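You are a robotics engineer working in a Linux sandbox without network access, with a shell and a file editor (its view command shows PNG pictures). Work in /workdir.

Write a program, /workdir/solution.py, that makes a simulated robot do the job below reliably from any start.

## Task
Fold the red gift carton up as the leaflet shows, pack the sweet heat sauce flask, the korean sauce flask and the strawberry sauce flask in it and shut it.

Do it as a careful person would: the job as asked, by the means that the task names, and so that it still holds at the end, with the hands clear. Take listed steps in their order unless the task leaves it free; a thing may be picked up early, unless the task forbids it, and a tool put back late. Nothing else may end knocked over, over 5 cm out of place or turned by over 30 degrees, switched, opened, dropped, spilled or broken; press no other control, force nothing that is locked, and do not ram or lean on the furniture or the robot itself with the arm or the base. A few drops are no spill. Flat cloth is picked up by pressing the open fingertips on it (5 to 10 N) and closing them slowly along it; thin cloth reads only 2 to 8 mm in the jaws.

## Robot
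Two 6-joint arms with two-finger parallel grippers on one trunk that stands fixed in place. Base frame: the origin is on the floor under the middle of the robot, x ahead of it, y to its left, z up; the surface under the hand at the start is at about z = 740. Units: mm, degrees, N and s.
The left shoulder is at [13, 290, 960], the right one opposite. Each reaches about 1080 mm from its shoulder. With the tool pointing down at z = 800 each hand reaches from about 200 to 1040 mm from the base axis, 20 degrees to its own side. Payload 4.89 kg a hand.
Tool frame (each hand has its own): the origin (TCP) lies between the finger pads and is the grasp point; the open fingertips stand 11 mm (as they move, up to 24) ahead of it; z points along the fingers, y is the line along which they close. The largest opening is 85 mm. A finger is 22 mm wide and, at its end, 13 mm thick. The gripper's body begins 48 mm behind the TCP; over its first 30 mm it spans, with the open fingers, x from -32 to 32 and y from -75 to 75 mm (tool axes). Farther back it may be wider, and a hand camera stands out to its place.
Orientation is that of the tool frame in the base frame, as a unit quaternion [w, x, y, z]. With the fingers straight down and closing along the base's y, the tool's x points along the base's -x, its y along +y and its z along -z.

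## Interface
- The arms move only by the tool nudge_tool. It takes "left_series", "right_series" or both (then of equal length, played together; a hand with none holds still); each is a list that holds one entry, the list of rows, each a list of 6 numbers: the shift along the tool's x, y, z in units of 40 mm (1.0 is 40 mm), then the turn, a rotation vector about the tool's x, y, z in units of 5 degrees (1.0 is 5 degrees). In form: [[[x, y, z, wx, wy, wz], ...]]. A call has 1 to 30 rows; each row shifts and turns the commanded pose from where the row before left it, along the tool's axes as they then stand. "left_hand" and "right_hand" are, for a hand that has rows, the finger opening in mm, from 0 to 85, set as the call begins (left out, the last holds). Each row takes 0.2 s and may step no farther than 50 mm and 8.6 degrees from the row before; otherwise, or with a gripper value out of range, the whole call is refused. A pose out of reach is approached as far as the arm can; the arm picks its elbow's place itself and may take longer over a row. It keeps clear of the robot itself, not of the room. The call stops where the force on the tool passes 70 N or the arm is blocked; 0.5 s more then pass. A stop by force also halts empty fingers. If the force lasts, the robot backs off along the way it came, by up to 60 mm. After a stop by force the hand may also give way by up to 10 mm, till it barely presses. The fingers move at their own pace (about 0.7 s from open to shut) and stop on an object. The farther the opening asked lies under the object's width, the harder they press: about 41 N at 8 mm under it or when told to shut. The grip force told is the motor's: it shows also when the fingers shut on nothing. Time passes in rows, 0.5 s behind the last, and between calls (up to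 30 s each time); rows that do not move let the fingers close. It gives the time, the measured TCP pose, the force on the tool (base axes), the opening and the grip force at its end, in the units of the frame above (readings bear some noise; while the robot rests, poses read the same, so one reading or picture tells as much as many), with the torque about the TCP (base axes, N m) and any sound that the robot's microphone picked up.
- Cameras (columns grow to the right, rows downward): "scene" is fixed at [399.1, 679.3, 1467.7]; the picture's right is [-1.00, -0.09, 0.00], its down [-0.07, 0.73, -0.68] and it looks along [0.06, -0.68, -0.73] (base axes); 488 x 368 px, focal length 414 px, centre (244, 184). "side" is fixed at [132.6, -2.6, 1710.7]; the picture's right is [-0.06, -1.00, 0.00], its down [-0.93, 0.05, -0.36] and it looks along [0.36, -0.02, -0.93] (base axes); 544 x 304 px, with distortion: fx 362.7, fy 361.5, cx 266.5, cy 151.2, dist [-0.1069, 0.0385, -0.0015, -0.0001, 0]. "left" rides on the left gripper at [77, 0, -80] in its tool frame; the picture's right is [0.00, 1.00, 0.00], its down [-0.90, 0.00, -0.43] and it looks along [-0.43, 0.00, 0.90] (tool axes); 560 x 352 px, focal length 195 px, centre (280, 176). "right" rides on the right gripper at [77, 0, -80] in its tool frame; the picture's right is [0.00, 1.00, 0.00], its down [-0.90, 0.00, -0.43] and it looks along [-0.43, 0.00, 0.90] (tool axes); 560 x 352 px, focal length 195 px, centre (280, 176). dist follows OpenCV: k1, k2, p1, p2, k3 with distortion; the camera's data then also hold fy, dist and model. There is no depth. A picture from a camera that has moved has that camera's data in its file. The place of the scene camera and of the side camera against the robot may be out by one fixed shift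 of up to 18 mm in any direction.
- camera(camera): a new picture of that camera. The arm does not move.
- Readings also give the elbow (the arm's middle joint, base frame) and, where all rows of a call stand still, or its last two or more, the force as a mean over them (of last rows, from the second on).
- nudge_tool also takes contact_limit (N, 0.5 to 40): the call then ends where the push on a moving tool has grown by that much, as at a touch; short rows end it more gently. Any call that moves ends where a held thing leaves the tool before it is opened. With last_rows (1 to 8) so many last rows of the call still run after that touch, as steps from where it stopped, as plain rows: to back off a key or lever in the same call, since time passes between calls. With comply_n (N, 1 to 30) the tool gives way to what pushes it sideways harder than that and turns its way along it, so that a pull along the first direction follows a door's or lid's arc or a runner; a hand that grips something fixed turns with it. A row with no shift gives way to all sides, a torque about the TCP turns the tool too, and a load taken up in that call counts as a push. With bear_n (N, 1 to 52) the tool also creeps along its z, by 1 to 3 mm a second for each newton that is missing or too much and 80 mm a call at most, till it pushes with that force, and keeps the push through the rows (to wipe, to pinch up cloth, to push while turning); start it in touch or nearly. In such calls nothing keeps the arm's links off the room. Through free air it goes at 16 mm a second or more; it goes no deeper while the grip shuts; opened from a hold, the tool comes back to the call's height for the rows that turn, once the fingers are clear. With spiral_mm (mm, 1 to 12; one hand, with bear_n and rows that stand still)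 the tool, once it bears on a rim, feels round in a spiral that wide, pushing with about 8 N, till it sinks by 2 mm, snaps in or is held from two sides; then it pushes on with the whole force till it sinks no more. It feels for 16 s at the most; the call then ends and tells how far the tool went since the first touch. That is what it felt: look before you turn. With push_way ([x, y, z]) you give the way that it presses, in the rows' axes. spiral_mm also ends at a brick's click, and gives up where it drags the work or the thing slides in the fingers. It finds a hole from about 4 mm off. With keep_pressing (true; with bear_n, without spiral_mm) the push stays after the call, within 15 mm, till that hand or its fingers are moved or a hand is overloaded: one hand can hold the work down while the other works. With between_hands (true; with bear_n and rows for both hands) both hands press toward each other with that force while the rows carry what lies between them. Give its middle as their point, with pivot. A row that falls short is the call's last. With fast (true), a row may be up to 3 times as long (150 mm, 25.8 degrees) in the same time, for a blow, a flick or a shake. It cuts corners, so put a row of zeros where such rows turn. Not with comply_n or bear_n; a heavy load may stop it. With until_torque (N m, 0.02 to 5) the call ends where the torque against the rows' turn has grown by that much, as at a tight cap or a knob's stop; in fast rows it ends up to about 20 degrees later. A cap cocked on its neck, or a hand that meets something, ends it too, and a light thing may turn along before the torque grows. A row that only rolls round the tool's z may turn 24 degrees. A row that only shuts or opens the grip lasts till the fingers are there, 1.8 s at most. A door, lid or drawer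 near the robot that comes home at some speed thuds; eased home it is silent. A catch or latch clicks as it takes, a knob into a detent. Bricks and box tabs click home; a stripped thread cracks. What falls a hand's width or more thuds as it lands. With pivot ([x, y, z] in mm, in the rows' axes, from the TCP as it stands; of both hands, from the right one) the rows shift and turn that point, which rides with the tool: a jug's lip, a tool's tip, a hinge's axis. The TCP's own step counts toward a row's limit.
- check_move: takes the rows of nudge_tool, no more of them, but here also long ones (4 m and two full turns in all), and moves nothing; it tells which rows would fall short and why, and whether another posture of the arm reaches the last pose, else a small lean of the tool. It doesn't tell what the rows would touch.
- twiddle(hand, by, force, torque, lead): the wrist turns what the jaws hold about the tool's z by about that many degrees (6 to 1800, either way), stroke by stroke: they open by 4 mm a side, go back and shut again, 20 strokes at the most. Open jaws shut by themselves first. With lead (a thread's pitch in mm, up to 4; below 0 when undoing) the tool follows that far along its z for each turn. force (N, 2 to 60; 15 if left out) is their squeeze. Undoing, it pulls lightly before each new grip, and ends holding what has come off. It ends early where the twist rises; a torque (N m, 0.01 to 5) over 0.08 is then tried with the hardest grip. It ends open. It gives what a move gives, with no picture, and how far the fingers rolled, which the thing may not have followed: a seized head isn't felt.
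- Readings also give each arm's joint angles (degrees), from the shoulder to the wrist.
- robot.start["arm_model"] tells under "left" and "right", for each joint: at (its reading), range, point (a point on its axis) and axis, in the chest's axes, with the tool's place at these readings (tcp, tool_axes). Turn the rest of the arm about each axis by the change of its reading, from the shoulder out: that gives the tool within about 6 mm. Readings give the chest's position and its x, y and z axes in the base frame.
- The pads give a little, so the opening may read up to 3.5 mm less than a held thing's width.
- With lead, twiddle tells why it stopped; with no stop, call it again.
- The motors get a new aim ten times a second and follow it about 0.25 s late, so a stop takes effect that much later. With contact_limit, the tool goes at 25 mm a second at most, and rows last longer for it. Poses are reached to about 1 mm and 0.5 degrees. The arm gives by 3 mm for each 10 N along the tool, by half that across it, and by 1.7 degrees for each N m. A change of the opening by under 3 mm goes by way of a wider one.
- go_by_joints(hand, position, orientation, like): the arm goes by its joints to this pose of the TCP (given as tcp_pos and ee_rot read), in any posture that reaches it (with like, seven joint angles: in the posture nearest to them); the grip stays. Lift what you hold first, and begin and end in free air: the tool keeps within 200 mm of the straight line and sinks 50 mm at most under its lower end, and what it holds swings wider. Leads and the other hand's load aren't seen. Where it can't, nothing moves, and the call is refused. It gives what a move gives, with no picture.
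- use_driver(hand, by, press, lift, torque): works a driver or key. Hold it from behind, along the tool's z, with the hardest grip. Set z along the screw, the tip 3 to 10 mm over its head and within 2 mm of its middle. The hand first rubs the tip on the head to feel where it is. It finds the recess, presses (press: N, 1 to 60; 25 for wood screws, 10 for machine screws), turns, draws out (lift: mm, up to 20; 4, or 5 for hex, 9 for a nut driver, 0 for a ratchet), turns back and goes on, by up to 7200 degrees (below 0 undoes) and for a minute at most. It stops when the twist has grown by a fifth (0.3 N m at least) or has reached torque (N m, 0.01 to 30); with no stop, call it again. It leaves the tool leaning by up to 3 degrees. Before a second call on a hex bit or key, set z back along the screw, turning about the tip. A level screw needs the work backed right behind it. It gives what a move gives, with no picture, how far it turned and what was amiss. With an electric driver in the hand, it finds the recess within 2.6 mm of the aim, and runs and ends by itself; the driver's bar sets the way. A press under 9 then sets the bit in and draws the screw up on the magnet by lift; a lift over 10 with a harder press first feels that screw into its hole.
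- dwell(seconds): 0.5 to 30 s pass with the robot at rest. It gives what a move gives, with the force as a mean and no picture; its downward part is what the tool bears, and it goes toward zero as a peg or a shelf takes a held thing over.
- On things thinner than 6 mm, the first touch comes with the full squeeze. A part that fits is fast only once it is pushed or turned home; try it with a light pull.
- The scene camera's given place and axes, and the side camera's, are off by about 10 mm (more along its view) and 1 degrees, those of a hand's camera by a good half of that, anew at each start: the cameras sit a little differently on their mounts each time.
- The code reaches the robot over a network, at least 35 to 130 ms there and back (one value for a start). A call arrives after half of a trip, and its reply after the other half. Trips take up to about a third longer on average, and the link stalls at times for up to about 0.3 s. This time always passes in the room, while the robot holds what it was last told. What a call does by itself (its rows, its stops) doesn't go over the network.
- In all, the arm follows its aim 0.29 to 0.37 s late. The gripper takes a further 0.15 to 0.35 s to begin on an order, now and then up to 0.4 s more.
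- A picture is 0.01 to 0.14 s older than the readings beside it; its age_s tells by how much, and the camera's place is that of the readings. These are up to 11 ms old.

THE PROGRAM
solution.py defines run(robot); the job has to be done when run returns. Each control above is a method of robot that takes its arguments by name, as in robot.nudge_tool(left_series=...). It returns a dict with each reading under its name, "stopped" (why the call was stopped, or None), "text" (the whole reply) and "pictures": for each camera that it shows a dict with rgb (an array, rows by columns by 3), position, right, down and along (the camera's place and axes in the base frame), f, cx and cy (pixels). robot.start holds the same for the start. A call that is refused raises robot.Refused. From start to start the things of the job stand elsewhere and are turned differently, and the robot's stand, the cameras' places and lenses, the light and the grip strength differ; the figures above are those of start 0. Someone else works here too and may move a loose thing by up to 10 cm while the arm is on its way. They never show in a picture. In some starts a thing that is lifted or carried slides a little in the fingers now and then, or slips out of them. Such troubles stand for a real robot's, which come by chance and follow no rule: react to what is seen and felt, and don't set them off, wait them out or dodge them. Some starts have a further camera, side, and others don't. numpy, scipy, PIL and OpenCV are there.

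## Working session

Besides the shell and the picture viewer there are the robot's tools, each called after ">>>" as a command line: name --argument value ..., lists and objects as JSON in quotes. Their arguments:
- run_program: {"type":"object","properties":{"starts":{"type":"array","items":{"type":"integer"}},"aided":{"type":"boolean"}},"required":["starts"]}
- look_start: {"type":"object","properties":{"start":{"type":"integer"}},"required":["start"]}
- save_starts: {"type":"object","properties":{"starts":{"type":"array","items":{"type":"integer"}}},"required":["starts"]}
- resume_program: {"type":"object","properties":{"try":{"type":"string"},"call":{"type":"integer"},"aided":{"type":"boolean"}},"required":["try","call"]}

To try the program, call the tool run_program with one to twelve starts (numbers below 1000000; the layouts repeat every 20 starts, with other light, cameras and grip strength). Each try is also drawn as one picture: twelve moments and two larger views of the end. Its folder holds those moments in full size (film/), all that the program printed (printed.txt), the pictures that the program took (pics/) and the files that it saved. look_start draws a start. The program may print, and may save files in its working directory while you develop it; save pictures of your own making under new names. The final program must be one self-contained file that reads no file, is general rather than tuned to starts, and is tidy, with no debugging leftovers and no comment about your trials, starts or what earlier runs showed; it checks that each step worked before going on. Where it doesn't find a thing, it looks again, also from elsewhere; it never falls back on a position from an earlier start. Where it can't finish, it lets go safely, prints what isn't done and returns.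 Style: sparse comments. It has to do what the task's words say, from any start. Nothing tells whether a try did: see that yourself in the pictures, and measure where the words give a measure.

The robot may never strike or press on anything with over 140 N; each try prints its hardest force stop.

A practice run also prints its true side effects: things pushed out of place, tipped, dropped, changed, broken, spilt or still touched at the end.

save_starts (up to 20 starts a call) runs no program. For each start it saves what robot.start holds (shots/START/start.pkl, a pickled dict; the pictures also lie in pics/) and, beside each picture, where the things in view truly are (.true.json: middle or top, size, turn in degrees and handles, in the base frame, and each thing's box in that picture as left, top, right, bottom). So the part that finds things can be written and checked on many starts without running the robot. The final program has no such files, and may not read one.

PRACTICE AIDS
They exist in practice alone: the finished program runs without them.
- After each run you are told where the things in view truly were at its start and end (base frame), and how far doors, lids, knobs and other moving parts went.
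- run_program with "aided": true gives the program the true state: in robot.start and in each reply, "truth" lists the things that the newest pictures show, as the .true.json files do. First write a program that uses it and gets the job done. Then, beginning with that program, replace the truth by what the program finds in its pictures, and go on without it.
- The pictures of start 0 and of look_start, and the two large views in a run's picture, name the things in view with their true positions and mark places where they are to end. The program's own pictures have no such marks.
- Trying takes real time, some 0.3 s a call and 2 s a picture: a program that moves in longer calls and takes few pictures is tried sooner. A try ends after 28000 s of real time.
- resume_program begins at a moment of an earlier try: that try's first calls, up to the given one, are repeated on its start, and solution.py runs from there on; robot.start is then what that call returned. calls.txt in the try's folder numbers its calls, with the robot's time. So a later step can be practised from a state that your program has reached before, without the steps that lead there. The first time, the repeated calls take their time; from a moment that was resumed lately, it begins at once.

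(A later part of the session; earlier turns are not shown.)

```bash
cd /workdir && ls && cat core.py
```

```text
b.sh
core.py
dev.py
dry.py
e1.py
e10.py
e11.py
e12.py
e2.py
e3.py
e4.py
e5.py
e6.py
e7.py
e8.py
e9.py
hands.py
job.py
job_old.py
kin.py
last.sh
lay.py
lib.py
lib0.py
logs.sh
m.py
mont.py
ortho.py
pics
runs
shots
solution.py
start0
tr.py
v
import re

import numpy as np
import cv2
from scipy.spatial.transform import Rotation as Rot

TABLE = 740.0
HAND = {-1: 'left', 1: 'right'}
L, R = -1, 1


def vec(*v):
    return np.array(v, float)


EX, EY, EZ = np.eye(3)


def unit(v):
    v = np.asarray(v, float)
    return v / np.linalg.norm(v)


def turn(axis, deg):
    return Rot.from_rotvec(unit(axis) * np.radians(deg)).as_matrix()


def cos(deg):
    return np.cos(np.radians(deg))


def sin(deg):
    return np.sin(np.radians(deg))


def tan(deg):
    return np.tan(np.radians(deg))


def tool(xdir, lean=(0, 0, 0)):
    """Tool axes, fingers down; lean is how far the body stands off the tips per unit of height."""
    z = -unit(EZ + np.asarray(lean, float))
    x = unit(xdir - z * (z @ xdir))
    return np.c_[x, np.cross(z, x), z]


def reach(gap):
    """How far the fingertips stand ahead of the TCP."""
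    return np.sqrt(57.5 ** 2 - (gap / 2 - 5.7) ** 2) - 33.1


def steps(a, b, size):
    return np.linspace(a, b, 1 + max(1, int(np.ceil(abs(b - a) / size))))[1:]


class Failed(Exception):
    pass


class Arms:
    def __init__(self, robot):
        self.robot = robot
        self.now = dict(robot.start)
        self.gap = {s: 85.0 for s in HAND}

    def read(self, s, name):
        return np.array(self.now[HAND[s] + '_' + name], float)

    def pose(self, s):
        w, x, y, z = self.read(s, 'ee_rot')
        return self.read(s, 'tcp_pos'), Rot.from_quat([x, y, z, w]).as_matrix()

    def force(self, s):
        return self.read(s, 'mean force' if HAND[s] + '_mean force' in self.now else 'force')

    def take(self, reply):
        self.now = {k: v for k, v in self.now.items() if 'mean force' not in k}
        self.now.update(reply)
        return reply

    def aim(self, s):
        """The pose that the arm is told to hold: the measured one, less what it gives under load."""
        p, M = self.pose(s)
        return p - M @ (M.T @ self.force(s) * vec(.15, .15, .3)), M

    @staticmethod
    def split(p0, M0, way, step, astep):
        out = []
        for p1, M1 in way:
            w = Rot.from_matrix(M0.T @ M1).as_rotvec()
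            n = int(max(1, np.ceil(np.linalg.norm(p1 - p0) / step), np.ceil(np.degrees(np.linalg.norm(w)) / astep)))
            out += [(p0 + (p1 - p0) * i / n, M0 @ Rot.from_rotvec(w * i / n).as_matrix()) for i in range(1, n + 1)]
            p0, M0 = p1, M1
        return out

    @staticmethod
    def rows(p0, M0, poses):
        out = []
        for p, M in poses:
            w = np.degrees(Rot.from_matrix(M0.T @ M).as_rotvec())
            out.append([float(v) for v in np.r_[M0.T @ (p - p0) / 40, w / 5]])
            p0, M0 = p, M
        return out

    def play(self, ways, gaps=None, step=42, astep=7.5, wait=0, still=0, loaded=False, **options):
        """Takes each hand of ways through its TCP poses, with rows at rest before (wait) and after (still)."""
        loaded = loaded or 'bear_n' in options
        at = {s: self.pose(s) if loaded else self.aim(s) for s in ways}
        poses = {s: [at[s]] * wait + self.split(*at[s], ways[s] or [at[s]], step, astep) for s in ways}
        n = max(map(len, poses.values())) + still
        poses = {s: (poses[s] + poses[s][-1:] * n)[:n] for s in ways}
        self.gap.update(gaps or {})
        done = calls = 0
        while done < n:
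            size = int(np.ceil((n - done) / np.ceil((n - done) / 24)))
            args = dict(options)
            for s in ways:
                origin = at[s] if loaded else self.aim(s)
                part = poses[s][done:done + size]
                args[HAND[s] + '_series'] = [self.rows(*origin, self.split(*origin, part[:1], 49, 8.5) + part[1:])]
                at[s] = part[-1]
                if not calls and s in (gaps or {}):
                    args[HAND[s] + '_hand'] = float(gaps[s])
            series = [v[0] for k, v in args.items() if k.endswith('_series')]
            for rows in series:
                rows += [[0.0] * 6] * (max(map(len, series)) - len(rows))
            reply = self.take(self.robot.nudge_tool(**args))
            calls += 1
            if 'out of reach' in reply['text']:
                raise Failed('a hand cannot reach its place')
            if 'left the tool' in (reply['stopped'] or '') and calls < 12:
                row = re.search(r'row (\d+)', reply['stopped'])
                done += min(size - 1, max(0, int(row.group(1)) - 2)) if row else 0
                at = {s: self.pose(s) for s in ways}
            elif reply['stopped']:
                break
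            else:
                done += size
        return reply
```

```bash
cd /workdir && cat hands.py job.py dev.py m.py
```

```text
def wall_way(deg):
    return vec(0, cos(deg), sin(deg))


class Hands(Arms):
    """Works in the carton's frame: origin under the middle of the floor, x to the right, y toward the lid."""
    O, C = np.zeros(3), np.eye(3)

    def show(self, *a):
        pass

    def world(self, tip, M, gap):
        return self.O + self.C @ (tip - M[:, 2] * reach(gap)), self.C @ M

    def axes(self, s):
        return self.C.T @ self.pose(s)[1]

    def opening(self, s):
        return float(self.read(s, 'finger_gap'))

    def tip(self, s):
        p, M = self.pose(s)
        return self.C.T @ (p + M[:, 2] * reach(self.opening(s)) - self.O)

    def felt(self, s):
        return self.C.T @ self.force(s)

    def go(self, s, way, gap=None, **options):
        """Takes the middle of the fingertips along way, a list of (place, tool axes)."""
        g = self.opening(s) if gap is None else gap
        if 'push_way' in options:
            options['push_way'] = [float(v) for v in self.axes(s).T @ unit(options['push_way'])]
        return self.play({s: [self.world(p, M, g) for p, M in way]}, None if gap is None else {s: gap}, **options)

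    def shift(self, s, d, **options):
        return self.go(s, [(self.tip(s) + d, self.axes(s))], **options)

    def grip(self, s, gap, rows=3):
        self.play({s: []}, {s: gap}, still=rows)
        return self.opening(s)

    def route(self, s, tip, M, gap, height):
        """TCP poses up to height, over to the place and down to it; the wrist rolls by way of its middle."""
        def parts(A):
            lean = Rot.align_vectors([A[:, 2]], [-EZ])[0]
            x = lean.inv().apply(A[:, 0])
            least = 50 if s == R else -10
            return np.r_[lean.as_rotvec(), (np.degrees(np.arctan2(x[1], x[0])) - least) % 360 + least]
        (p0, M0), (p1, M1) = self.pose(s), self.world(tip, M, gap)
        a, b = (np.r_[p[:2], max(p[2], TABLE + height + 20)] for p in (p0, p1))
        u, v = parts(M0), parts(M1)
        n = max(np.linalg.norm(b - a) / 44, np.hypot(v[3] - u[3], np.degrees(np.linalg.norm(v[:3] - u[:3]))) / 7, 1)
        way = [(a, M0)] if a[2] > p0[2] + 1 else []
        for t in steps(0, 1, 1 / n):
            w = u + (v - u) * t
            way.append((a + (b - a) * t, Rot.from_rotvec(w[:3]).as_matrix() @ tool(vec(cos(w[3]), sin(w[3]), 0))))
        return way + ([(p1, M1)] if b[2] > p1[2] + 1 else [])

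    def travel(self, places, height=110):
        """Takes each hand of places, {hand: (tips, axes, opening)}, there through free air."""
        ways = {s: self.route(s, *place, height) for s, place in places.items()}
        if self.play(ways, {s: place[2] for s, place in places.items()}, step=46, astep=8)['stopped']:
            raise Failed('a hand met something on its way')

    def hold_down(self, s, force=40):
        self.shift(s, -EZ * (self.tip(s)[2] - 4 - 11 * abs(self.axes(s)[2, 0])))
        self.go(s, [], still=10, bear_n=force, keep_pressing=True, push_way=-EZ)

    @staticmethod
    def behind(hinge, u, n, length, r, M, half=13):
        """The middle of a fingertip that bears, r from its hinge, on a panel that runs along u and faces n."""
        corners = np.array([M @ vec(x, y, 0) for x in (-11, 11) for y in (-half, half)])
        depth = corners @ n
        w = np.exp((depth.min() - depth) / 2)
        corner = w @ corners / w.sum()
        up = -M[:, 2]
        clear = max(0, -(length - r) * (up @ n) / (up @ u)) if up @ u > 0.3 else 0
        return hinge + u * (r - corner @ u) + n * (1.5 + clear - depth.min())

    def raise_edge(self, s, edge, out, length, M, half, angle):
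        """Presses the shut fingers on a flat panel's cut end and swings it up by friction."""
        push = 13
        start = edge + out * (half + 6)
        for _ in range(4):
            self.go(s, [(start + EZ * 4, M)])
            self.go(s, [(start - EZ * 6, M)], contact_limit=3, step=1.5)
            for _ in range(5):
                self.go(s, [], still=4, bear_n=push, push_way=-out)
                if self.felt(s) @ out > 4:
                    break
            self.show('edge', s)
            way = lambda deg: out * cos(deg) + EZ * sin(deg)
            a = 0
            for part in ((0.6, 1.3, 2, 3, 4, 5.5, 7, 9, 11, 13, 15, 17, 20), steps(20, 45, 3), steps(45, angle, 3)):
                p, A = self.tip(s) - length * way(a), self.axes(s)
                along = way((a + part[-1]) / 2)
                self.go(s, [(p + length * way(t), A) for t in part], wait=3 if a == 0 else 0, bear_n=push, push_way=-along)
                a = part[-1]
                self.check('rise %d' % a, s)
                if self.felt(s) @ along < 3:
                    break
            self.go(s, [(self.tip(s) + out * 6 + EZ * 4, M), (start + out * 8 + EZ * self.tip(s)[2], M)])
            if a == angle:
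                return
        raise Failed('an edge does not come up')


class Job(Hands):
    def drag(self, x, y, yaw):
        """Slides the blank by pressing on it with both hands."""
        O, yaw0 = self.O, np.degrees(np.arctan2(self.C[1, 0], self.C[0, 0]))
        spot = vec(125, 0, 0) if yaw0 + yaw < -125 else vec(100, -85, 0)
        M = tool(-EX)
        self.travel({s: (s * spot + EZ * 15, self.C.T @ M, 0) for s in HAND})
        self.play({s: [self.world(s * spot + EZ * 4.5, self.C.T @ M, 0)] for s in HAND})
        self.play({s: [] for s in HAND}, still=5, bear_n=15)
        held = {s: self.C.T @ (self.pose(s)[0] - O) for s in HAND}
        far = np.linalg.norm(vec(x, y, TABLE) - O) + abs(yaw - yaw0) * 2.2
        ways = {s: [] for s in HAND}
        for t in steps(0, 1, 5 / far):
            self.O, self.C = O + (vec(x, y, TABLE) - O) * t, turn(EZ, yaw0 + (yaw - yaw0) * t)
            for s in HAND:
                ways[s].append((self.O + self.C @ held[s], self.pose(s)[1]))
        self.play(ways, loaded=True)
        self.show('dragged', L), self.show('dragged', R)
        self.play({s: [(self.pose(s)[0] + EZ * 40, M)] for s in HAND}, loaded=True)

    @staticmethod
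    def over(s, x, gap, lean, y=0):
        return vec(s * x, y, 20), tool(s * EX, s * EX * tan(lean)), gap

    def hold_side(self, s, height=130):
        tip, M, gap = self.over(s, 141, 64, 30)
        self.travel({s: (tip, M, min(gap, self.gap[s]))}, height)
        self.go(s, [(tip, M)], gap, still=2)
        self.hold_down(s, 48)

    def front_wall(self):
        x = -30
        M = tool(-EY, EY * tan(1))
        self.travel({L: self.over(L, 42, 60, 40, 10)})
        self.travel({R: (vec(x, -139.5, 15), M, 0)})
        self.hold_down(L, 45)
        self.raise_edge(R, vec(x, -122.5, 0), -EY, 71, M, 11, 60)
        self.hold_side(L, 10)

        def at(deg):
            A = tool(-EY, vec(0.2, -np.interp(deg, (60, 120, 170), (0.45, 0.15, 0.1)), 0))
            hinge = vec(-28, -51.5, 1.5)
            return self.behind(hinge, vec(0, -cos(deg), sin(deg)), vec(0, -sin(deg), -cos(deg)), 71, 56, A), A

        p, A = at(22)
        self.go(R, [(p - EY * 20 + EZ * 30, A), (p - EY * 20, A)] + [at(t) for t in steps(22, 126, 8)])
        self.check('126', R)
        M = tool(-EY, EX * 0.2)

        def on_edge(deg):
            return vec(-34, -51.5 - 71 * cos(deg), 5.5 + 71 * sin(deg)), M

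        self.go(R, [on_edge(t) for t in (133, 138, 143, 148, 153)], step=8)
        self.go(R, [], still=16, bear_n=self.hard, push_way=-EZ)
        self.check('pressed', R)
        self.go(R, [on_edge(t) for t in (150, 143, 138, 133)], step=8)
        self.go(R, [at(t) for t in steps(126, 78, 7)])
        self.shift(R, -EY * 15)
        self.check('free', R)

    def back_wall(self):
        x = turn(EZ, -8.5) @ -EX
        c, M = vec(-98.2, 173.5, 0) + x * 11, tool(x)
        self.travel({L: (c + EZ * 15, M, 78), R: self.over(R, 30, 0, 25, 0)})
        self.hold_down(R)
        self.go(L, [(c + EZ * 4, M)])
        self.go(L, [(c - EZ * 6, M)], contact_limit=2, step=1.5)
        self.grip(L, 64)
        self.show('pinch', L)
        p0, M0 = self.tip(L), self.axes(L)
        root = vec(0, 51.5, 1.5)
        self.go(L, [(root + turn(EX, t) @ (p0 - root), turn(EX, t) @ M0) for t in (1, 2, 3, 4, 6, *steps(6, 66, 4), 59, 52, 45, 38, 33)])
        self.check('raised', L)
        self.grip(L, 85, 2)
        self.shift(L, -self.axes(L)[:, 2] * 40)
        self.check('free', L)

    def back_over(self):
        self.hold_side(R, 20)
        self.check('held', R)

        def at(wall, lid, x, d, aim, back=0, tilt=0):
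            T = turn(EX, lid)
            z = vec(cos(aim), -sin(aim), 0)
            M = turn(EY, tilt) @ np.c_[np.cross(EZ, z), EZ, z]
            return vec(0, 51.5, 1.5) + 71 * wall_way(wall) + T @ (vec(x, d, 0) - M[:, 2] * back), T @ M

        def sweep(hold, *stations):
            way = []
            for a, b in zip(stations, stations[1:]):
                a, b = vec(*a), vec(*b)
                way += [at(*(a + (b - a) * t), *hold) for t in steps(0, 1, 6 / abs(b - a).max())]
            return way

        wing, flap = (-86, 42, 35), (-10, 92, 90)
        self.travel({L: (*at(22, 23, *wing, 70, 8), 52)}, 150)
        self.go(L, [at(22, 23, *wing, 0, 8)])
        self.grip(L, 0)
        self.check('pinch', L)
        self.go(L, sweep(wing, (22, 23), (70, 66), (126, 120), (68, 68)))
        self.check('up', L)
        self.go(L, [at(68, 68, -86, 48, 35)], 50, still=2)
        self.go(L, [at(68, 68, *hold) for hold in ((-72, 105, 35), (-50, 130, 65), (-10, 125, 90), flap)])
        self.check('around', L)
        self.grip(L, 0)
        self.go(L, sweep(flap, (68, 68), (110, 98), (140, 82), (153, 84)))
        self.check('153', L, ('left', 'right'))
        self.go(L, [], still=16, bear_n=self.hard)
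        self.check('pressed', L, ('left', 'right'))
        self.go(L, sweep(flap, (160, 84), (135, 58), (89, 48)))
        self.check('back', L)
        self.go(L, [at(89, 48, *flap, 12)], 50, still=2)
        self.go(L, [at(89, 48, -70, 125, 70), at(89, 48, -130, 125, 60)])

    def ears(self, s):
        for f in (-1, 1):
            def at(deg):
                u, n = vec(s * cos(deg), -f * sin(deg), 0), vec(s * sin(deg), f * cos(deg), 0)
                out = np.interp(deg, (10, 60, 100, 160), (0.95, 0.45, 0.3, 0.05))
                A = tool(-s * EX, s * EX * out - f * EY * np.interp(deg, (110, 165), (0, 0.35)))
                z = np.interp(deg, (50, 78, 102, 135), (14, 38, 42, 14))
                r = np.interp(deg, (70, 90, 105, 135), (31, 22, 21, 28))
                return self.behind(vec(80 * s, 51.5 * f, z), u, n, 0, r, A) + EZ * 7 * out, A

            p, A = at(10)
            first = vec(104 * s, 118 * f, p[2])
            self.travel({s: (first + s * EX * 45, A, 0)})
            self.go(s, [(first, A), (vec(108 * s, 75 * f, p[2]), A)], step=15)
            a = 10
            for b in (78, 104, 170):
                self.go(s, [at(t) for t in steps(a, b, 7)], step=10)
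                self.check('ear %d' % b, s)
                a = b
            self.go(s, [at(t) for t in steps(170, 80, 11)] + [(at(80)[0] + s * EX * 25, at(80)[1])], step=12)
            self.check('free', s)

    def right_walls(self):
        A = tool(-EY, vec(0.3, -0.45, 0))
        push = lambda deg: (self.behind(vec(30, -51.5, 1.5), vec(0, -cos(deg), sin(deg)), vec(0, -sin(deg), -cos(deg)), 71, 58, A), A)
        self.travel({R: (*push(62), 0)})
        self.go(R, [push(78)], step=8)
        self.go(R, [push(95)], step=2.5, contact_limit=3)
        self.check('front', R)
        self.go(R, [push(75)], step=8)
        B = tool(EZ, EX * tan(68))
        self.travel({R: (vec(160, 88, 70), B, 0)}, 130)
        self.go(R, [(vec(66, 88, 32), B), (vec(66, 75, 32), B)], step=20)
        self.go(R, [(vec(66, 62.5, 32), B)], step=1.5, contact_limit=4)
        self.check('back', R)
        self.go(R, [(vec(66, 78, 32), B), (vec(160, 78, 70), B)], step=20)

    def side(self, s):
        out = s * EX
        M = tool(out, -out * tan(1))
        self.travel({-s: self.over(-s, 18, 0, 15), s: (out * 246.5 + EZ * 15, M, 28)}, 130)
        self.hold_down(-s, 45)
        self.raise_edge(s, out * 229.5, out, 75, M, 11, 60)
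        self.roll(s)

    def roll(self, s):
        out = s * EX

        def u(deg):
            return out * cos(deg) + EZ * sin(deg)

        def at(root, top, lean, gap, r=45):
            A = tool(-EY, out * tan(lean))
            hinge = out * 83.3 + EZ * 1.5 + 70.8 * u(root) + 7 * u(root + top / 4)
            p = self.behind(hinge, u(root + top), u(root + top - 90), 68, r, A, 6.5 if gap else 13)
            return p + (u(-lean) * (gap / 2 + 6.5) if gap else 0), A

        def sweep(a, b, gap):
            a, b = vec(*a), vec(*b)
            self.go(s, [at(*(a + (b - a) * t), gap) for t in steps(0, 1, 7 / abs(b - a).max())], step=15)
            self.check(str(b), s)

        p, A = at(0, 22, 35, 0)
        p[2] = max(p[2], 11)
        self.travel({s: (p + out * 25, A, 0)}, 60)
        self.go(s, [(p, A)], step=15)
        sweep((0, 22, 35), (14, 48, 35), 0)
        sweep((14, 48, 35), (44, 58, 22), 0)
        self.go(s, [at(48, 58, 22, 66)], 66, still=3)
        self.check('open', s)
        sweep((48, 58, 22), (86, 68, 26), 66)
        A = self.axes(-s)
        self.go(-s, [(self.tip(-s) + EZ * 6, A), (-out * 45 + EZ * 90, A), (-out * 130 + EZ * 130, A)])
        self.check('alone', s)
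        sweep((86, 68, 26), (90, 92, 20), 66)
        self.go(s, [(out * 63 + EZ * 60, tool(-EY, out * tan(16)))], 48, step=6)
        self.check('narrow', s)
        M = tool(-EY)
        self.go(s, [(out * 62 + EZ * 36, M)], step=6)
        self.check('down', s)
        for gap in (36, 22, 14):
            self.go(s, [(out * (86.5 - gap / 2) + EZ * 34, M)], gap, still=2)
        self.check('gap 14', s)
        self.go(s, [(out * 79.8 + EZ * 34, M)], 0, still=3)
        self.check('shut', s)
        M = tool(-EY, -EY * tan(25))
        self.grip(s, 16)
        self.go(s, [(out * 79.8 + EZ * 24 + EY * 25, M)], step=6)
        self.grip(s, 10)
        self.check('gap 10', s)
        for force in (12, 25, 45):
            self.go(s, [], still=8, bear_n=force, keep_pressing=True, push_way=-EZ)
            self.check('pressed', s)
        self.grip(s, 0)
        self.check('shut', s)
        self.go(s, [(out * 66 + EZ * 24 + EY * 25, M)], 48, step=4)
        self.go(s, [(out * 60 + EZ * 100, M)], 64, step=12)
        self.check('open', s)

_LOG=open('log.txt','w')
np.set_printoptions(precision=1,suppress=True,linewidth=200)
def print(*a):
    _LOG.write(' '.join(('%.1f'%x if isinstance(x,float) else str(x)) for x in a)+'\n'); _LOG.flush()
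def variant(robot):
    x=robot.start['pictures']['scene']['position']
    K=[(399.1,679.3),(296.6,630.8),(3.1,623.2),(2.6,-856.7),(134.9,-389.8),(-27.1,-854.3)]
    d=[np.hypot(x[0]-a,x[1]-b) for a,b in K]
    return int(np.argmin(d)) if min(d)<1 else -1
class Count:
    def __init__(s,robot): s.r=robot; s.n=0; s.start=robot.start; s.Refused=robot.Refused
    def __getattr__(s,k):
        def f(**a):
            s.n+=1; return getattr(s.r,k)(**a)
        return f
class Dev(Job):
    def __init__(s,robot):
        super().__init__(Count(robot)); s.T={}; s.note(robot.start); s.last={}
        if robot.start.get('time',1)>0:
            s.take(s.robot.dwell(seconds=0.5))
        s.look('start',('scene','side'))
    def note(s,r):
        for t in r.get('truth',[]): s.T[t['name'].replace('red gift carton ','')]=t
    def take(s,r):
        super().take(r)
        t=r.get('text','')
        if r.get('stopped') and 'changed by as much' not in r['stopped']: print('   STOP',r['stopped'][:200])
        for l in t.split('\n'):
            if any(w in l for w in('short','sound','click','heard','thud')): print('   TXT',l[:200])
        return r
    def angles(s,cams,all=False):
        seen={}
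        for c in cams:
            r=s.robot.camera(camera=c); s.note(r)
            for t in r.get('truth',[]):
                if 'now' in t: seen[t['name'].replace('red gift carton ','')]=t['now']
        o=' '.join('%s=%d'%(''.join(w[0] for w in k.split()),round(v)) for k,v in sorted(seen.items()) if abs(v-(0 if all else s.last.get(k,0)))>1.5 and not s.last.update({k:v}))
        return o
    def look(s,tag='',cams=('scene','side'),keep=False):
        o=s.angles(cams,True); c=s.T['red gift carton']
        print('ANG',tag,'#%d'%s.robot.n,s.now['time'],c['centre'],c['yaw'],c['tilt'],o)
        if tag not in('start','drag') and np.linalg.norm(vec(*c['centre'])[:2]-s.O[:2])>25: raise Failed('moved')
        if not keep: s.O,s.C=vec(c['centre'][0],c['centre'][1],TABLE),turn(EZ,c['yaw'])
    def check(s,tag,h,cams=None):
        o=s.angles(cams or (HAND[h],)); c=s.T['red gift carton']
        d=s.C.T@(vec(*c['centre'])-s.O)
        print(tag,HAND[h][0],s.tip(h),'F',s.felt(h),'g',s.opening(h),'| %d %d %d'%(d[0],d[1],c['yaw']),'t%d'%c['tilt'] if c['tilt'] else '',o)
    def show(s,tag,h):
        print(tag,HAND[h][0],s.tip(h),'F',s.felt(h),'g',s.opening(h),s.now['time'])

def run(robot):
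  b=Dev(robot); v=variant(robot)
  b.hard=45
  try:
    b.drag(510,230,-88); b.look('drag')
    b.front_wall(); b.look('front')
    b.back_wall(); b.look('back')
    b.back_over(); b.look('over')
    b.ears(L); b.hold_side(L); b.look('left ears')
    b.ears(R); b.look('right ears')
    b.right_walls(); b.look('walls')
    b.side(L); b.look('left side')
    b.side(R); b.look('right side')
  except Failed as e: print('FAILED',e)
```

```bash
cd /workdir && ls runs | tail -20; for s in 0 20 60; do echo "=== $s"; cat runs/028_start$s/log.txt | cut -c1-260 | head -80; done
```

```text
016_start0
017_start0
018_start0
019_start0
020_start0
021_start0
022_start0
023_start0
024_start0
025_start0
026_start0
026_start20
026_start40
026_start60
027_start0
027_start20
027_start60
028_start0
028_start20
028_start60
=== 0
ANG start #2 0.0 [472.0, 132.0, 741.0] -77.0 0 
dragged l [-122.6   -3.4    2.1] F [ 5.8 -4.8 15.9] g 0.0 13.0
dragged r [126.8   0.9   2.4] F [ 6.9 -0.1 15.7] g 0.0 13.0
ANG drag #10 13.9 [506.0, 214.0, 742.0] -86.0 0 
edge r [ -31.3 -133.6    0.1] F [  1.  -10.7   3.6] g 0.0 30.7
rise 20 r [ -31.3 -128.9   23.3] F [ -0.6 -12.4   0.6] g 0.0 | 0 0 -86  fw=19
rise 45 r [ -31.4 -111.4   51.8] F [ 1.2 -8.4  4.6] g 0.0 | 0 0 -86  fw=47
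rise 60 r [-31.5 -94.3  64. ] F [ 1.5 -6.1  8.5] g 0.0 | 0 0 -86  fw=64
   STOP stopped in row 4 (left hand): the held thing left the tool; the commanded pose is now the measured one
126 r [-28.9 -31.6  51. ] F [ 0.2 -3.  -0.3] g 0.0 | -1 1 -86  fw=122 lwt=2
pressed r [-34.5  22.4  18.6] F [ 1.4  5.4 35.2] g 0.0 | -1 1 -86  fw=167 lfe=-79 rfe=-79
free r [-28.  -89.8  51.2] F [-0.  -0.2  0.1] g 0.0 | -1 1 -86  fw=93 lfe=-41 rfe=-41
ANG front #40 66.1 [507.0, 216.0, 742.0] -86.0 0 fw=93 lfe=-41 lwt=2 rfe=-41
pinch l [-110.1  176.8   -0.1] F [-0.6 -0.5  5.3] g 70.2 81.7
raised l [-111.5  158.    69. ] F [-3.9  4.6  1.9] g 67.6 | 0 2 -86  bw=30 llw=7 l=5
free l [-107.9  130.8  106.9] F [-0.8  0.2  0.5] g 85.0 | 0 3 -86  bw=19 llw=1 l=0
ANG back #54 91.6 [510.0, 217.0, 741.0] -86.0 0 bw=19 fw=93 lfe=-41 rfe=-41
held r [141.    1.3   7.2] F [ 0.1 -3.4 37.7] g 67.8 | 0 -1 -86  rwt=2
pinch l [-82.  154.   45.9] F [-0.1  0.4 -0. ] g 2.6 | 0 0 -86  bw=22 llw=8
up l [-84.8  93.6 104. ] F [7.4 0.8 1.8] g 2.6 | 0 -1 -86  bw=66 llw=0 rwt=4
around l [-12.4 117.3 162.3] F [-13.    8.7  20.3] g 50.0 | 7 0 -86 t19 bw=60 l=2 row=3 rwt=19 tf=-3
153 l [-15.4  -0.4 135.2] F [-7.5  5.8 17.7] g 4.0 | 5 0 -86 t21 bw=142 fw=102 lbe=-8 llw=-4 l=-57 rbe=-24 rfe=-43 rlw=-22 row=20 rwt=8 tf=-9
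pressed l [-21.   -7.  118.1] F [-21.3  -3.5  39.8] g 4.0 | 6 0 -87 t21 bw=160 lbe=-64 llw=-2 l=-78 rbe=-64 rlw=-8 tf=-6
back l [  2.3 110.8 135.2] F [10.4 -1.4 -4.7] g 4.8 | 9 73 -114 t21 bw=144 lbe=-34 llw=3 low=-2 l=-99 rbe=-34 rfe=-41 rlw=15 row=12 rwt=10 tf=0
ANG over #83 144.7 [587.0, 219.0, 742.0] -114.0 0 bw=83 fw=93 lbe=-34 lfe=-41 rbe=-34 rfe=-41
FAILED moved
=== 20
ANG start #2 0.0 [472.0, 133.0, 741.0] -77.0 0 
dragged l [-122.4    0.3    2.4] F [ 5.5 -3.2 15.8] g 0.1 13.2
dragged r [126.    1.3   2.5] F [ 4.8 -1.3 14.2] g 0.2 13.2
ANG drag #10 14.1 [507.0, 213.0, 742.0] -86.0 0 
edge r [ -30.1 -132.     0.2] F [  1.2 -10.    3.1] g 0.2 31.2
rise 20 r [ -30.1 -128.1   22.5] F [ -0.  -13.2   0.7] g 0.2 | 0 2 -86  fw=18
rise 45 r [ -30.3 -109.6   52. ] F [ 1.6 -9.2  5.4] g 0.2 | 0 2 -86  fw=47
rise 60 r [-30.3 -93.4  63.8] F [ 2.2 -7.   8.3] g 0.2 | 0 2 -86  fw=63
   STOP stopped in row 4 (left hand): the held thing left the tool; the commanded pose is now the measured one
126 r [-28.7 -31.   48.9] F [-0.7 -2.7  0. ] g 0.2 | -1 2 -86  fw=122 lwt=2
pressed r [-34.5  21.6  18.9] F [ 1.8  7.3 35.1] g 0.2 | -1 2 -86  fw=166 lfe=-79 rfe=-79
free r [-27.8 -90.9  51.5] F [0.2 0.6 0. ] g 0.2 | -1 2 -86  fw=94 lfe=-41 rfe=-41
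ANG front #40 67.9 [509.0, 215.0, 742.0] -86.0 0 fw=94 lfe=-41 lwt=2 rfe=-41
pinch l [-110.   177.4    2. ] F [-0.9 -1.   8.6] g 66.0 82.8
   STOP stopped in row 5 (left hand): the held thing left the tool; the commanded pose is now the measured one
raised l [-112.1  157.3   70.9] F [-0.4  0.2  0.2] g 63.9 | -1 1 -86  
free l [-113.2  133.   110.4] F [ 0.3 -1.3 -0.2] g 84.9 | -1 1 -86  
ANG back #54 92.5 [510.0, 217.0, 741.0] -86.0 0 fw=94 lfe=-41 rfe=-41
held r [141.4   1.5   7.3] F [ 0.2 -4.9 39.7] g 68.0 | 0 0 -86  rwt=2
pinch l [-83.4 154.7  42.9] F [-0.5  0.5  0.4] g 0.0 | 0 0 -86  
up l [-86.5  93.3 105.2] F [-0.7 -0.2  1. ] g 0.0 | 0 0 -86  
around l [ -9.2 112.3 152.7] F [0.  0.1 0.4] g 50.1 | 0 0 -86  
153 l [-10.6  -2.4 126.3] F [-0.  -0.2 -0.4] g 0.0 | 0 0 -86  
pressed l [-10.9 -10.9  46.5] F [ 0.3  0.3 -0.2] g 0.0 | 0 0 -86  
back l [ -9.6 112.8 140.8] F [ 0.4 -0.   0.1] g 0.0 | 0 0 -86  
ANG over #83 145.9 [511.0, 217.0, 742.0] -86.0 0 fw=94 rfe=-41 rwt=2
ear 78 l [-100.6  -34.6   41.5] F [-3.7  3.1 -0.1] g 0.0 | 8 -12 -80 t3 fw=79 lfe=63
ear 104 l [-85.3 -19.5  42.1] F [-0.3  0.1 -1. ] g 0.0 | 8 -12 -80 t3 fw=84 lfe=85 rbe=2 rlw=2 row=2
ear 170 l [-61.1 -30.   14.5] F [-2.9  6.5  1.5] g 0.0 | 12 -22 -76  fw=93 lfe=102 row=0
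free l [-122.4  -37.5   41.4] F [-0.3  0.3  0.4] g 0.0 | 12 -22 -76  lfe=51
ear 78 l [-96.7  35.5  40.6] F [-0.3 -0.3 -0.1] g 0.0 | 12 -22 -76  
ear 104 l [-87.6  18.4  43.1] F [-0.3 -1.1 -0.1] g 0.0 | 12 -22 -76  
ear 170 l [-60.   33.   13.4] F [0.  0.1 0.8] g 0.0 | 12 -22 -76  
free l [-124.    35.9   40.8] F [-0.4 -0.5  0.4] g 0.0 | 12 -22 -76  
ANG left ears #110 193.2 [489.0, 203.0, 742.0] -77.0 0 fw=92 lfe=51 rfe=-41 rwt=3
FAILED moved
=== 60
ANG start #2 0.0 [472.0, 133.0, 741.0] -77.0 0 
dragged l [-123.4   -0.3    2.4] F [ 5.7 -2.7 13.2] g 0.0 12.9
dragged r [125.6   0.6   2.6] F [ 5.  -0.4 13.2] g 0.1 12.9
ANG drag #10 13.9 [505.0, 212.0, 742.0] -86.0 0 
edge r [ -30.  -133.    -0.1] F [  1.2 -10.1   3.8] g 0.1 30.3
rise 20 r [ -30.  -128.3   23.1] F [  1.6 -13.    0.4] g 0.1 | 0 1 -86  fw=19
rise 45 r [ -30.1 -110.4   51.9] F [  2.5 -10.1   5.8] g 0.1 | 0 1 -86  fw=47
rise 60 r [-30.5 -93.4  63.8] F [ 0.7 -8.2  9. ] g 0.1 | 0 1 -86  fw=64
   STOP stopped in row 4 (left hand): the held thing left the tool; the commanded pose is now the measured one
126 r [-27.5 -31.7  49.2] F [ 1.1 -2.3  1.1] g 0.1 | 0 2 -86  fw=122 lwt=2
pressed r [-35.5  21.7  19.5] F [ 2.1  7.1 34.6] g 0.1 | -1 2 -86  fw=166 lfe=-79 rfe=-79
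free r [-28.  -91.   51.1] F [ 0.3 -0.  -0.4] g 0.1 | -1 2 -86  fw=92 lfe=-40 rfe=-40
ANG front #40 65.9 [507.0, 214.0, 742.0] -86.0 0 fw=92 lfe=-40 lwt=2 rfe=-40
pinch l [-109.8  175.6    0.1] F [-0.4 -2.9  5.7] g 72.2 81.7
raised l [-111.   156.9   68.5] F [-4.5  2.   1.3] g 69.7 | 0 2 -86  bw=30 llw=6 l=4
free l [-109.6  132.   104.8] F [-0.5  0.1 -0.2] g 85.3 | 0 2 -86  bw=20 llw=1 l=0
ANG back #54 91.9 [509.0, 215.0, 741.0] -86.0 0 bw=20 fw=92 lfe=-40 rfe=-40
held r [139.6   0.9   5.1] F [-4.3 -4.4 35. ] g 86.3 | 0 0 -86  rwt=2
pinch l [-83.5 153.6  42.2] F [-0.1 -0.3  0.8] g 2.8 | 0 0 -86  llw=8 l=3
up l [-84.6  92.  104.1] F [ 3.4 -0.7 -2.2] g 2.7 | 1 -2 -85  bw=66 llw=-1
around l [-10.3 113.  153.5] F [ 0.5 -0.5 -0.1] g 50.5 | 1 -1 -86  bw=45 l=0
153 l [ -9.9  -2.9 125.2] F [ 0.2 -0.   0.1] g 0.0 | 1 -1 -86  
pressed l [ -9.5 -11.   44.8] F [-0.1  0.3 -0.1] g 0.0 | 1 -1 -86  
back l [-10.5 114.9 140.3] F [ 0.1 -0.2  0.8] g 0.0 | 1 0 -86  
ANG over #83 144.0 [509.0, 213.0, 742.0] -86.0 0 bw=43 fw=92 rfe=-40 rwt=3
ear 78 l [-98.7 -36.7  40.6] F [-2.3 -0.4  0. ] g 0.1 | 6 7 -88 t3 fw=102 lfe=-46 lwt=0 row=3
ear 104 l [-86.1 -18.4  42.9] F [-0.7  0.2  1.7] g 0.1 | 5 7 -88  fw=91 lfe=-37 row=0
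ear 170 l [-61.8 -32.3  14.8] F [-1.8  2.5  0.5] g 0.1 | 5 7 -87  fw=75 lfe=-31 row=-2
free l [-121.9  -36.5   40.5] F [-0.1  0.1 -0.6] g 0.1 | 5 7 -87  fw=80 row=0
ear 78 l [-98.5  35.6  40.6] F [-0.3  0.3  0.8] g 0.1 | 5 7 -87  lbe=5
ear 104 l [-86.9  19.   42.6] F [ 0.5 -0.5  0.5] g 0.1 | 5 7 -87  
ear 170 l [-60.5  31.5  14.3] F [-0.9 -0.   0.5] g 0.1 | 5 7 -87  bw=51
free l [-122.1   37.1   40.8] F [-0.2 -0.4  0.5] g 0.1 | 5 7 -87  
ANG left ears #110 190.0 [517.0, 208.0, 742.0] -87.0 0 fw=80 lbe=5 lfe=-30 rfe=-40 rwt=4
   STOP stopped in row 3 (right hand): the held thing left the tool; the commanded pose is now the measured one
ear 78 r [ 98.5 -34.9  41.3] F [1.8 1.5 1. ] g 0.0 | -9 -8 -91  fw=64 low=-5 lwt=5 rfe=67 rwt=1
ear 104 r [ 86.6 -19.9  42.1] F [ 0.9 -0.4 -1.5] g 0.0 | -9 -7 -91 t4 bw=50 fw=79 lfe=-28 low=3 lwt=2 rfe=81
ear 170 r [ 61.4 -32.5  13.6] F [ 0.9 -0.1  1.1] g 0.0 | -8 -7 -91  low=0 rfe=130
free r [121.1 -35.7  41.3] F [-0.3  0.  -0.5] g 0.0 | -8 -7 -91  rfe=66
ear 78 r [97.5 36.5 40.3] F [1.4 0.5 0.1] g 0.0 | -9 -5 -90 t4 low=3 rbe=63
ear 104 r [87.4 18.2 42.2] F [1.4 0.2 0. ] g 0.0 | -9 -4 -90 t3 rbe=82
ear 170 r [61.3 32.  15.2] F [ 1.8 -0.1  0.8] g 0.0 | -9 -4 -90  bw=41 fw=82 low=0 rbe=148
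free r [121.7  36.5  40.1] F [ 0.7 -0.1  0.1] g 0.0 | -9 -4 -90  rbe=76
ANG right ears #134 230.1 [512.0, 217.0, 742.0] -90.0 0 lbe=5 lfe=-28 rbe=76 rfe=66
front r [ 29.9 -59.6  56.5] F [-0.3 -2.1  0.3] g 0.0 | 0 0 -90  bw=36 fw=93
   STOP stopped in row 6 (right hand): the arm was blocked (forearm on something outside); the commanded pose is now the measured one
   STOP stopped in row 3 (right hand): the arm was blocked (forearm on something outside); the commanded pose is now the measured one
back r [73.  78.7 52.5] F [-0.  -0.2  0.7] g 0.0 | 0 1 -89 t1 bw=40 rbe=114
   STOP stopped in row 3 (right hand): the arm was blocked (forearm on something outside); the commanded pose is now the measured one
ANG walls #147 253.2 [514.0, 217.0, 743.0] -89.0 1 bw=39 lbe=5 lfe=-28 rbe=115 rfe=66
edge l [-243.3    0.4    0.4] F [-10.1  -0.3   0.6] g 28.1 272.4
rise 20 l [-237.8    0.9   27.1] F [-10.8   0.4   2.7] g 28.5 | -1 3 -88  liw=12 lwt=11 rbe=76
rise 45 l [-217.5    1.5   54.3] F [-4.8  0.7  3.9] g 28.5 | -1 3 -88  liw=39 lwt=13
rise 60 l [-199.1    1.7   64.5] F [-3.9  2.7  5.7] g 29.2 | -1 3 -88  liw=63 lwt=7
[14. 48. 35.] l [-192.1    0.5   53.6] F [-0.9 -0.2 -0.2] g 0.0 | -1 3 -88  liw=56 low=4 lwt=11
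[44. 58. 22.] l [-142.3    0.3   96.4] F [ 0.3 -0.6  1. ] g 0.0 | -1 3 -88  bw=24 liw=30 low=1 lwt=3
open l [-164.8   -0.5   87.5] F [-0.1  0.3 -0.2] g 67.1 | -1 3 -88  
[86. 68. 26.] l [-82.3   0.1  81.9] F [-0.3  0.2  0.5] g 67.1 | -1 3 -88  
alone l [-82.6   0.6  81.3] F [-0.3  0.4 -0.6] g 66.3 | 36 -8 -80 t27 fw=87
[90. 92. 20.] l [-66.9  -0.3  68.1] F [-1.1  0.9 -0.8] g 66.3 | 36 -8 -80 t27 bw=27
narrow l [-63.1   0.4  60.3] F [-0.5  0.2  0.2] g 48.5 | 36 -8 -80 t27 
down l [-62.4  -0.3  36.4] F [-0.1 -0.8  0.4] g 48.5 | 36 -8 -80 t27 
gap 14 l [-78.9   0.2  34.3] F [-0.1 -0.1 -0. ] g 13.6 | 36 -8 -80 t27 
shut l [-80.5   0.   34.4] F [-0.  -0.3 -0.2] g 0.0 | 36 -8 -80 t27 
gap 10 l [-79.2  25.6  24.4] F [-0.3  0.1  0. ] g 9.9 | 36 -8 -80 t25 
pressed l [-79.2  25.1   7. ] F [ 0.8 -1.3  6.5] g 9.9 | 37 -14 -80  bw=30 lbe=-1 lfe=-22
pressed l [-79.3  25.2   6.9] F [ 1.3 -4.3 24. ] g 9.9 | 37 -14 -80  
pressed l [-79.3  25.1   6.6] F [ 0.8 -6.3 42.4] g 11.0 | 37 -13 -80 t1 
shut l [-79.1  25.8   6.7] F [ 0.8 -5.  43.2] g 2.0 | 37 -13 -80 t1 
open l [-60.2   0.1  99.3] F [-0.  -1.   0.3] g 64.8 | 38 -9 -78 t30 lbe=3
ANG left side #202 330.1 [505.0, 178.0, 767.0] -78.0 30 fw=86 lbe=3 lfe=-23 liw=30 lwt=3 rbe=76 rfe=65
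FAILED moved
```

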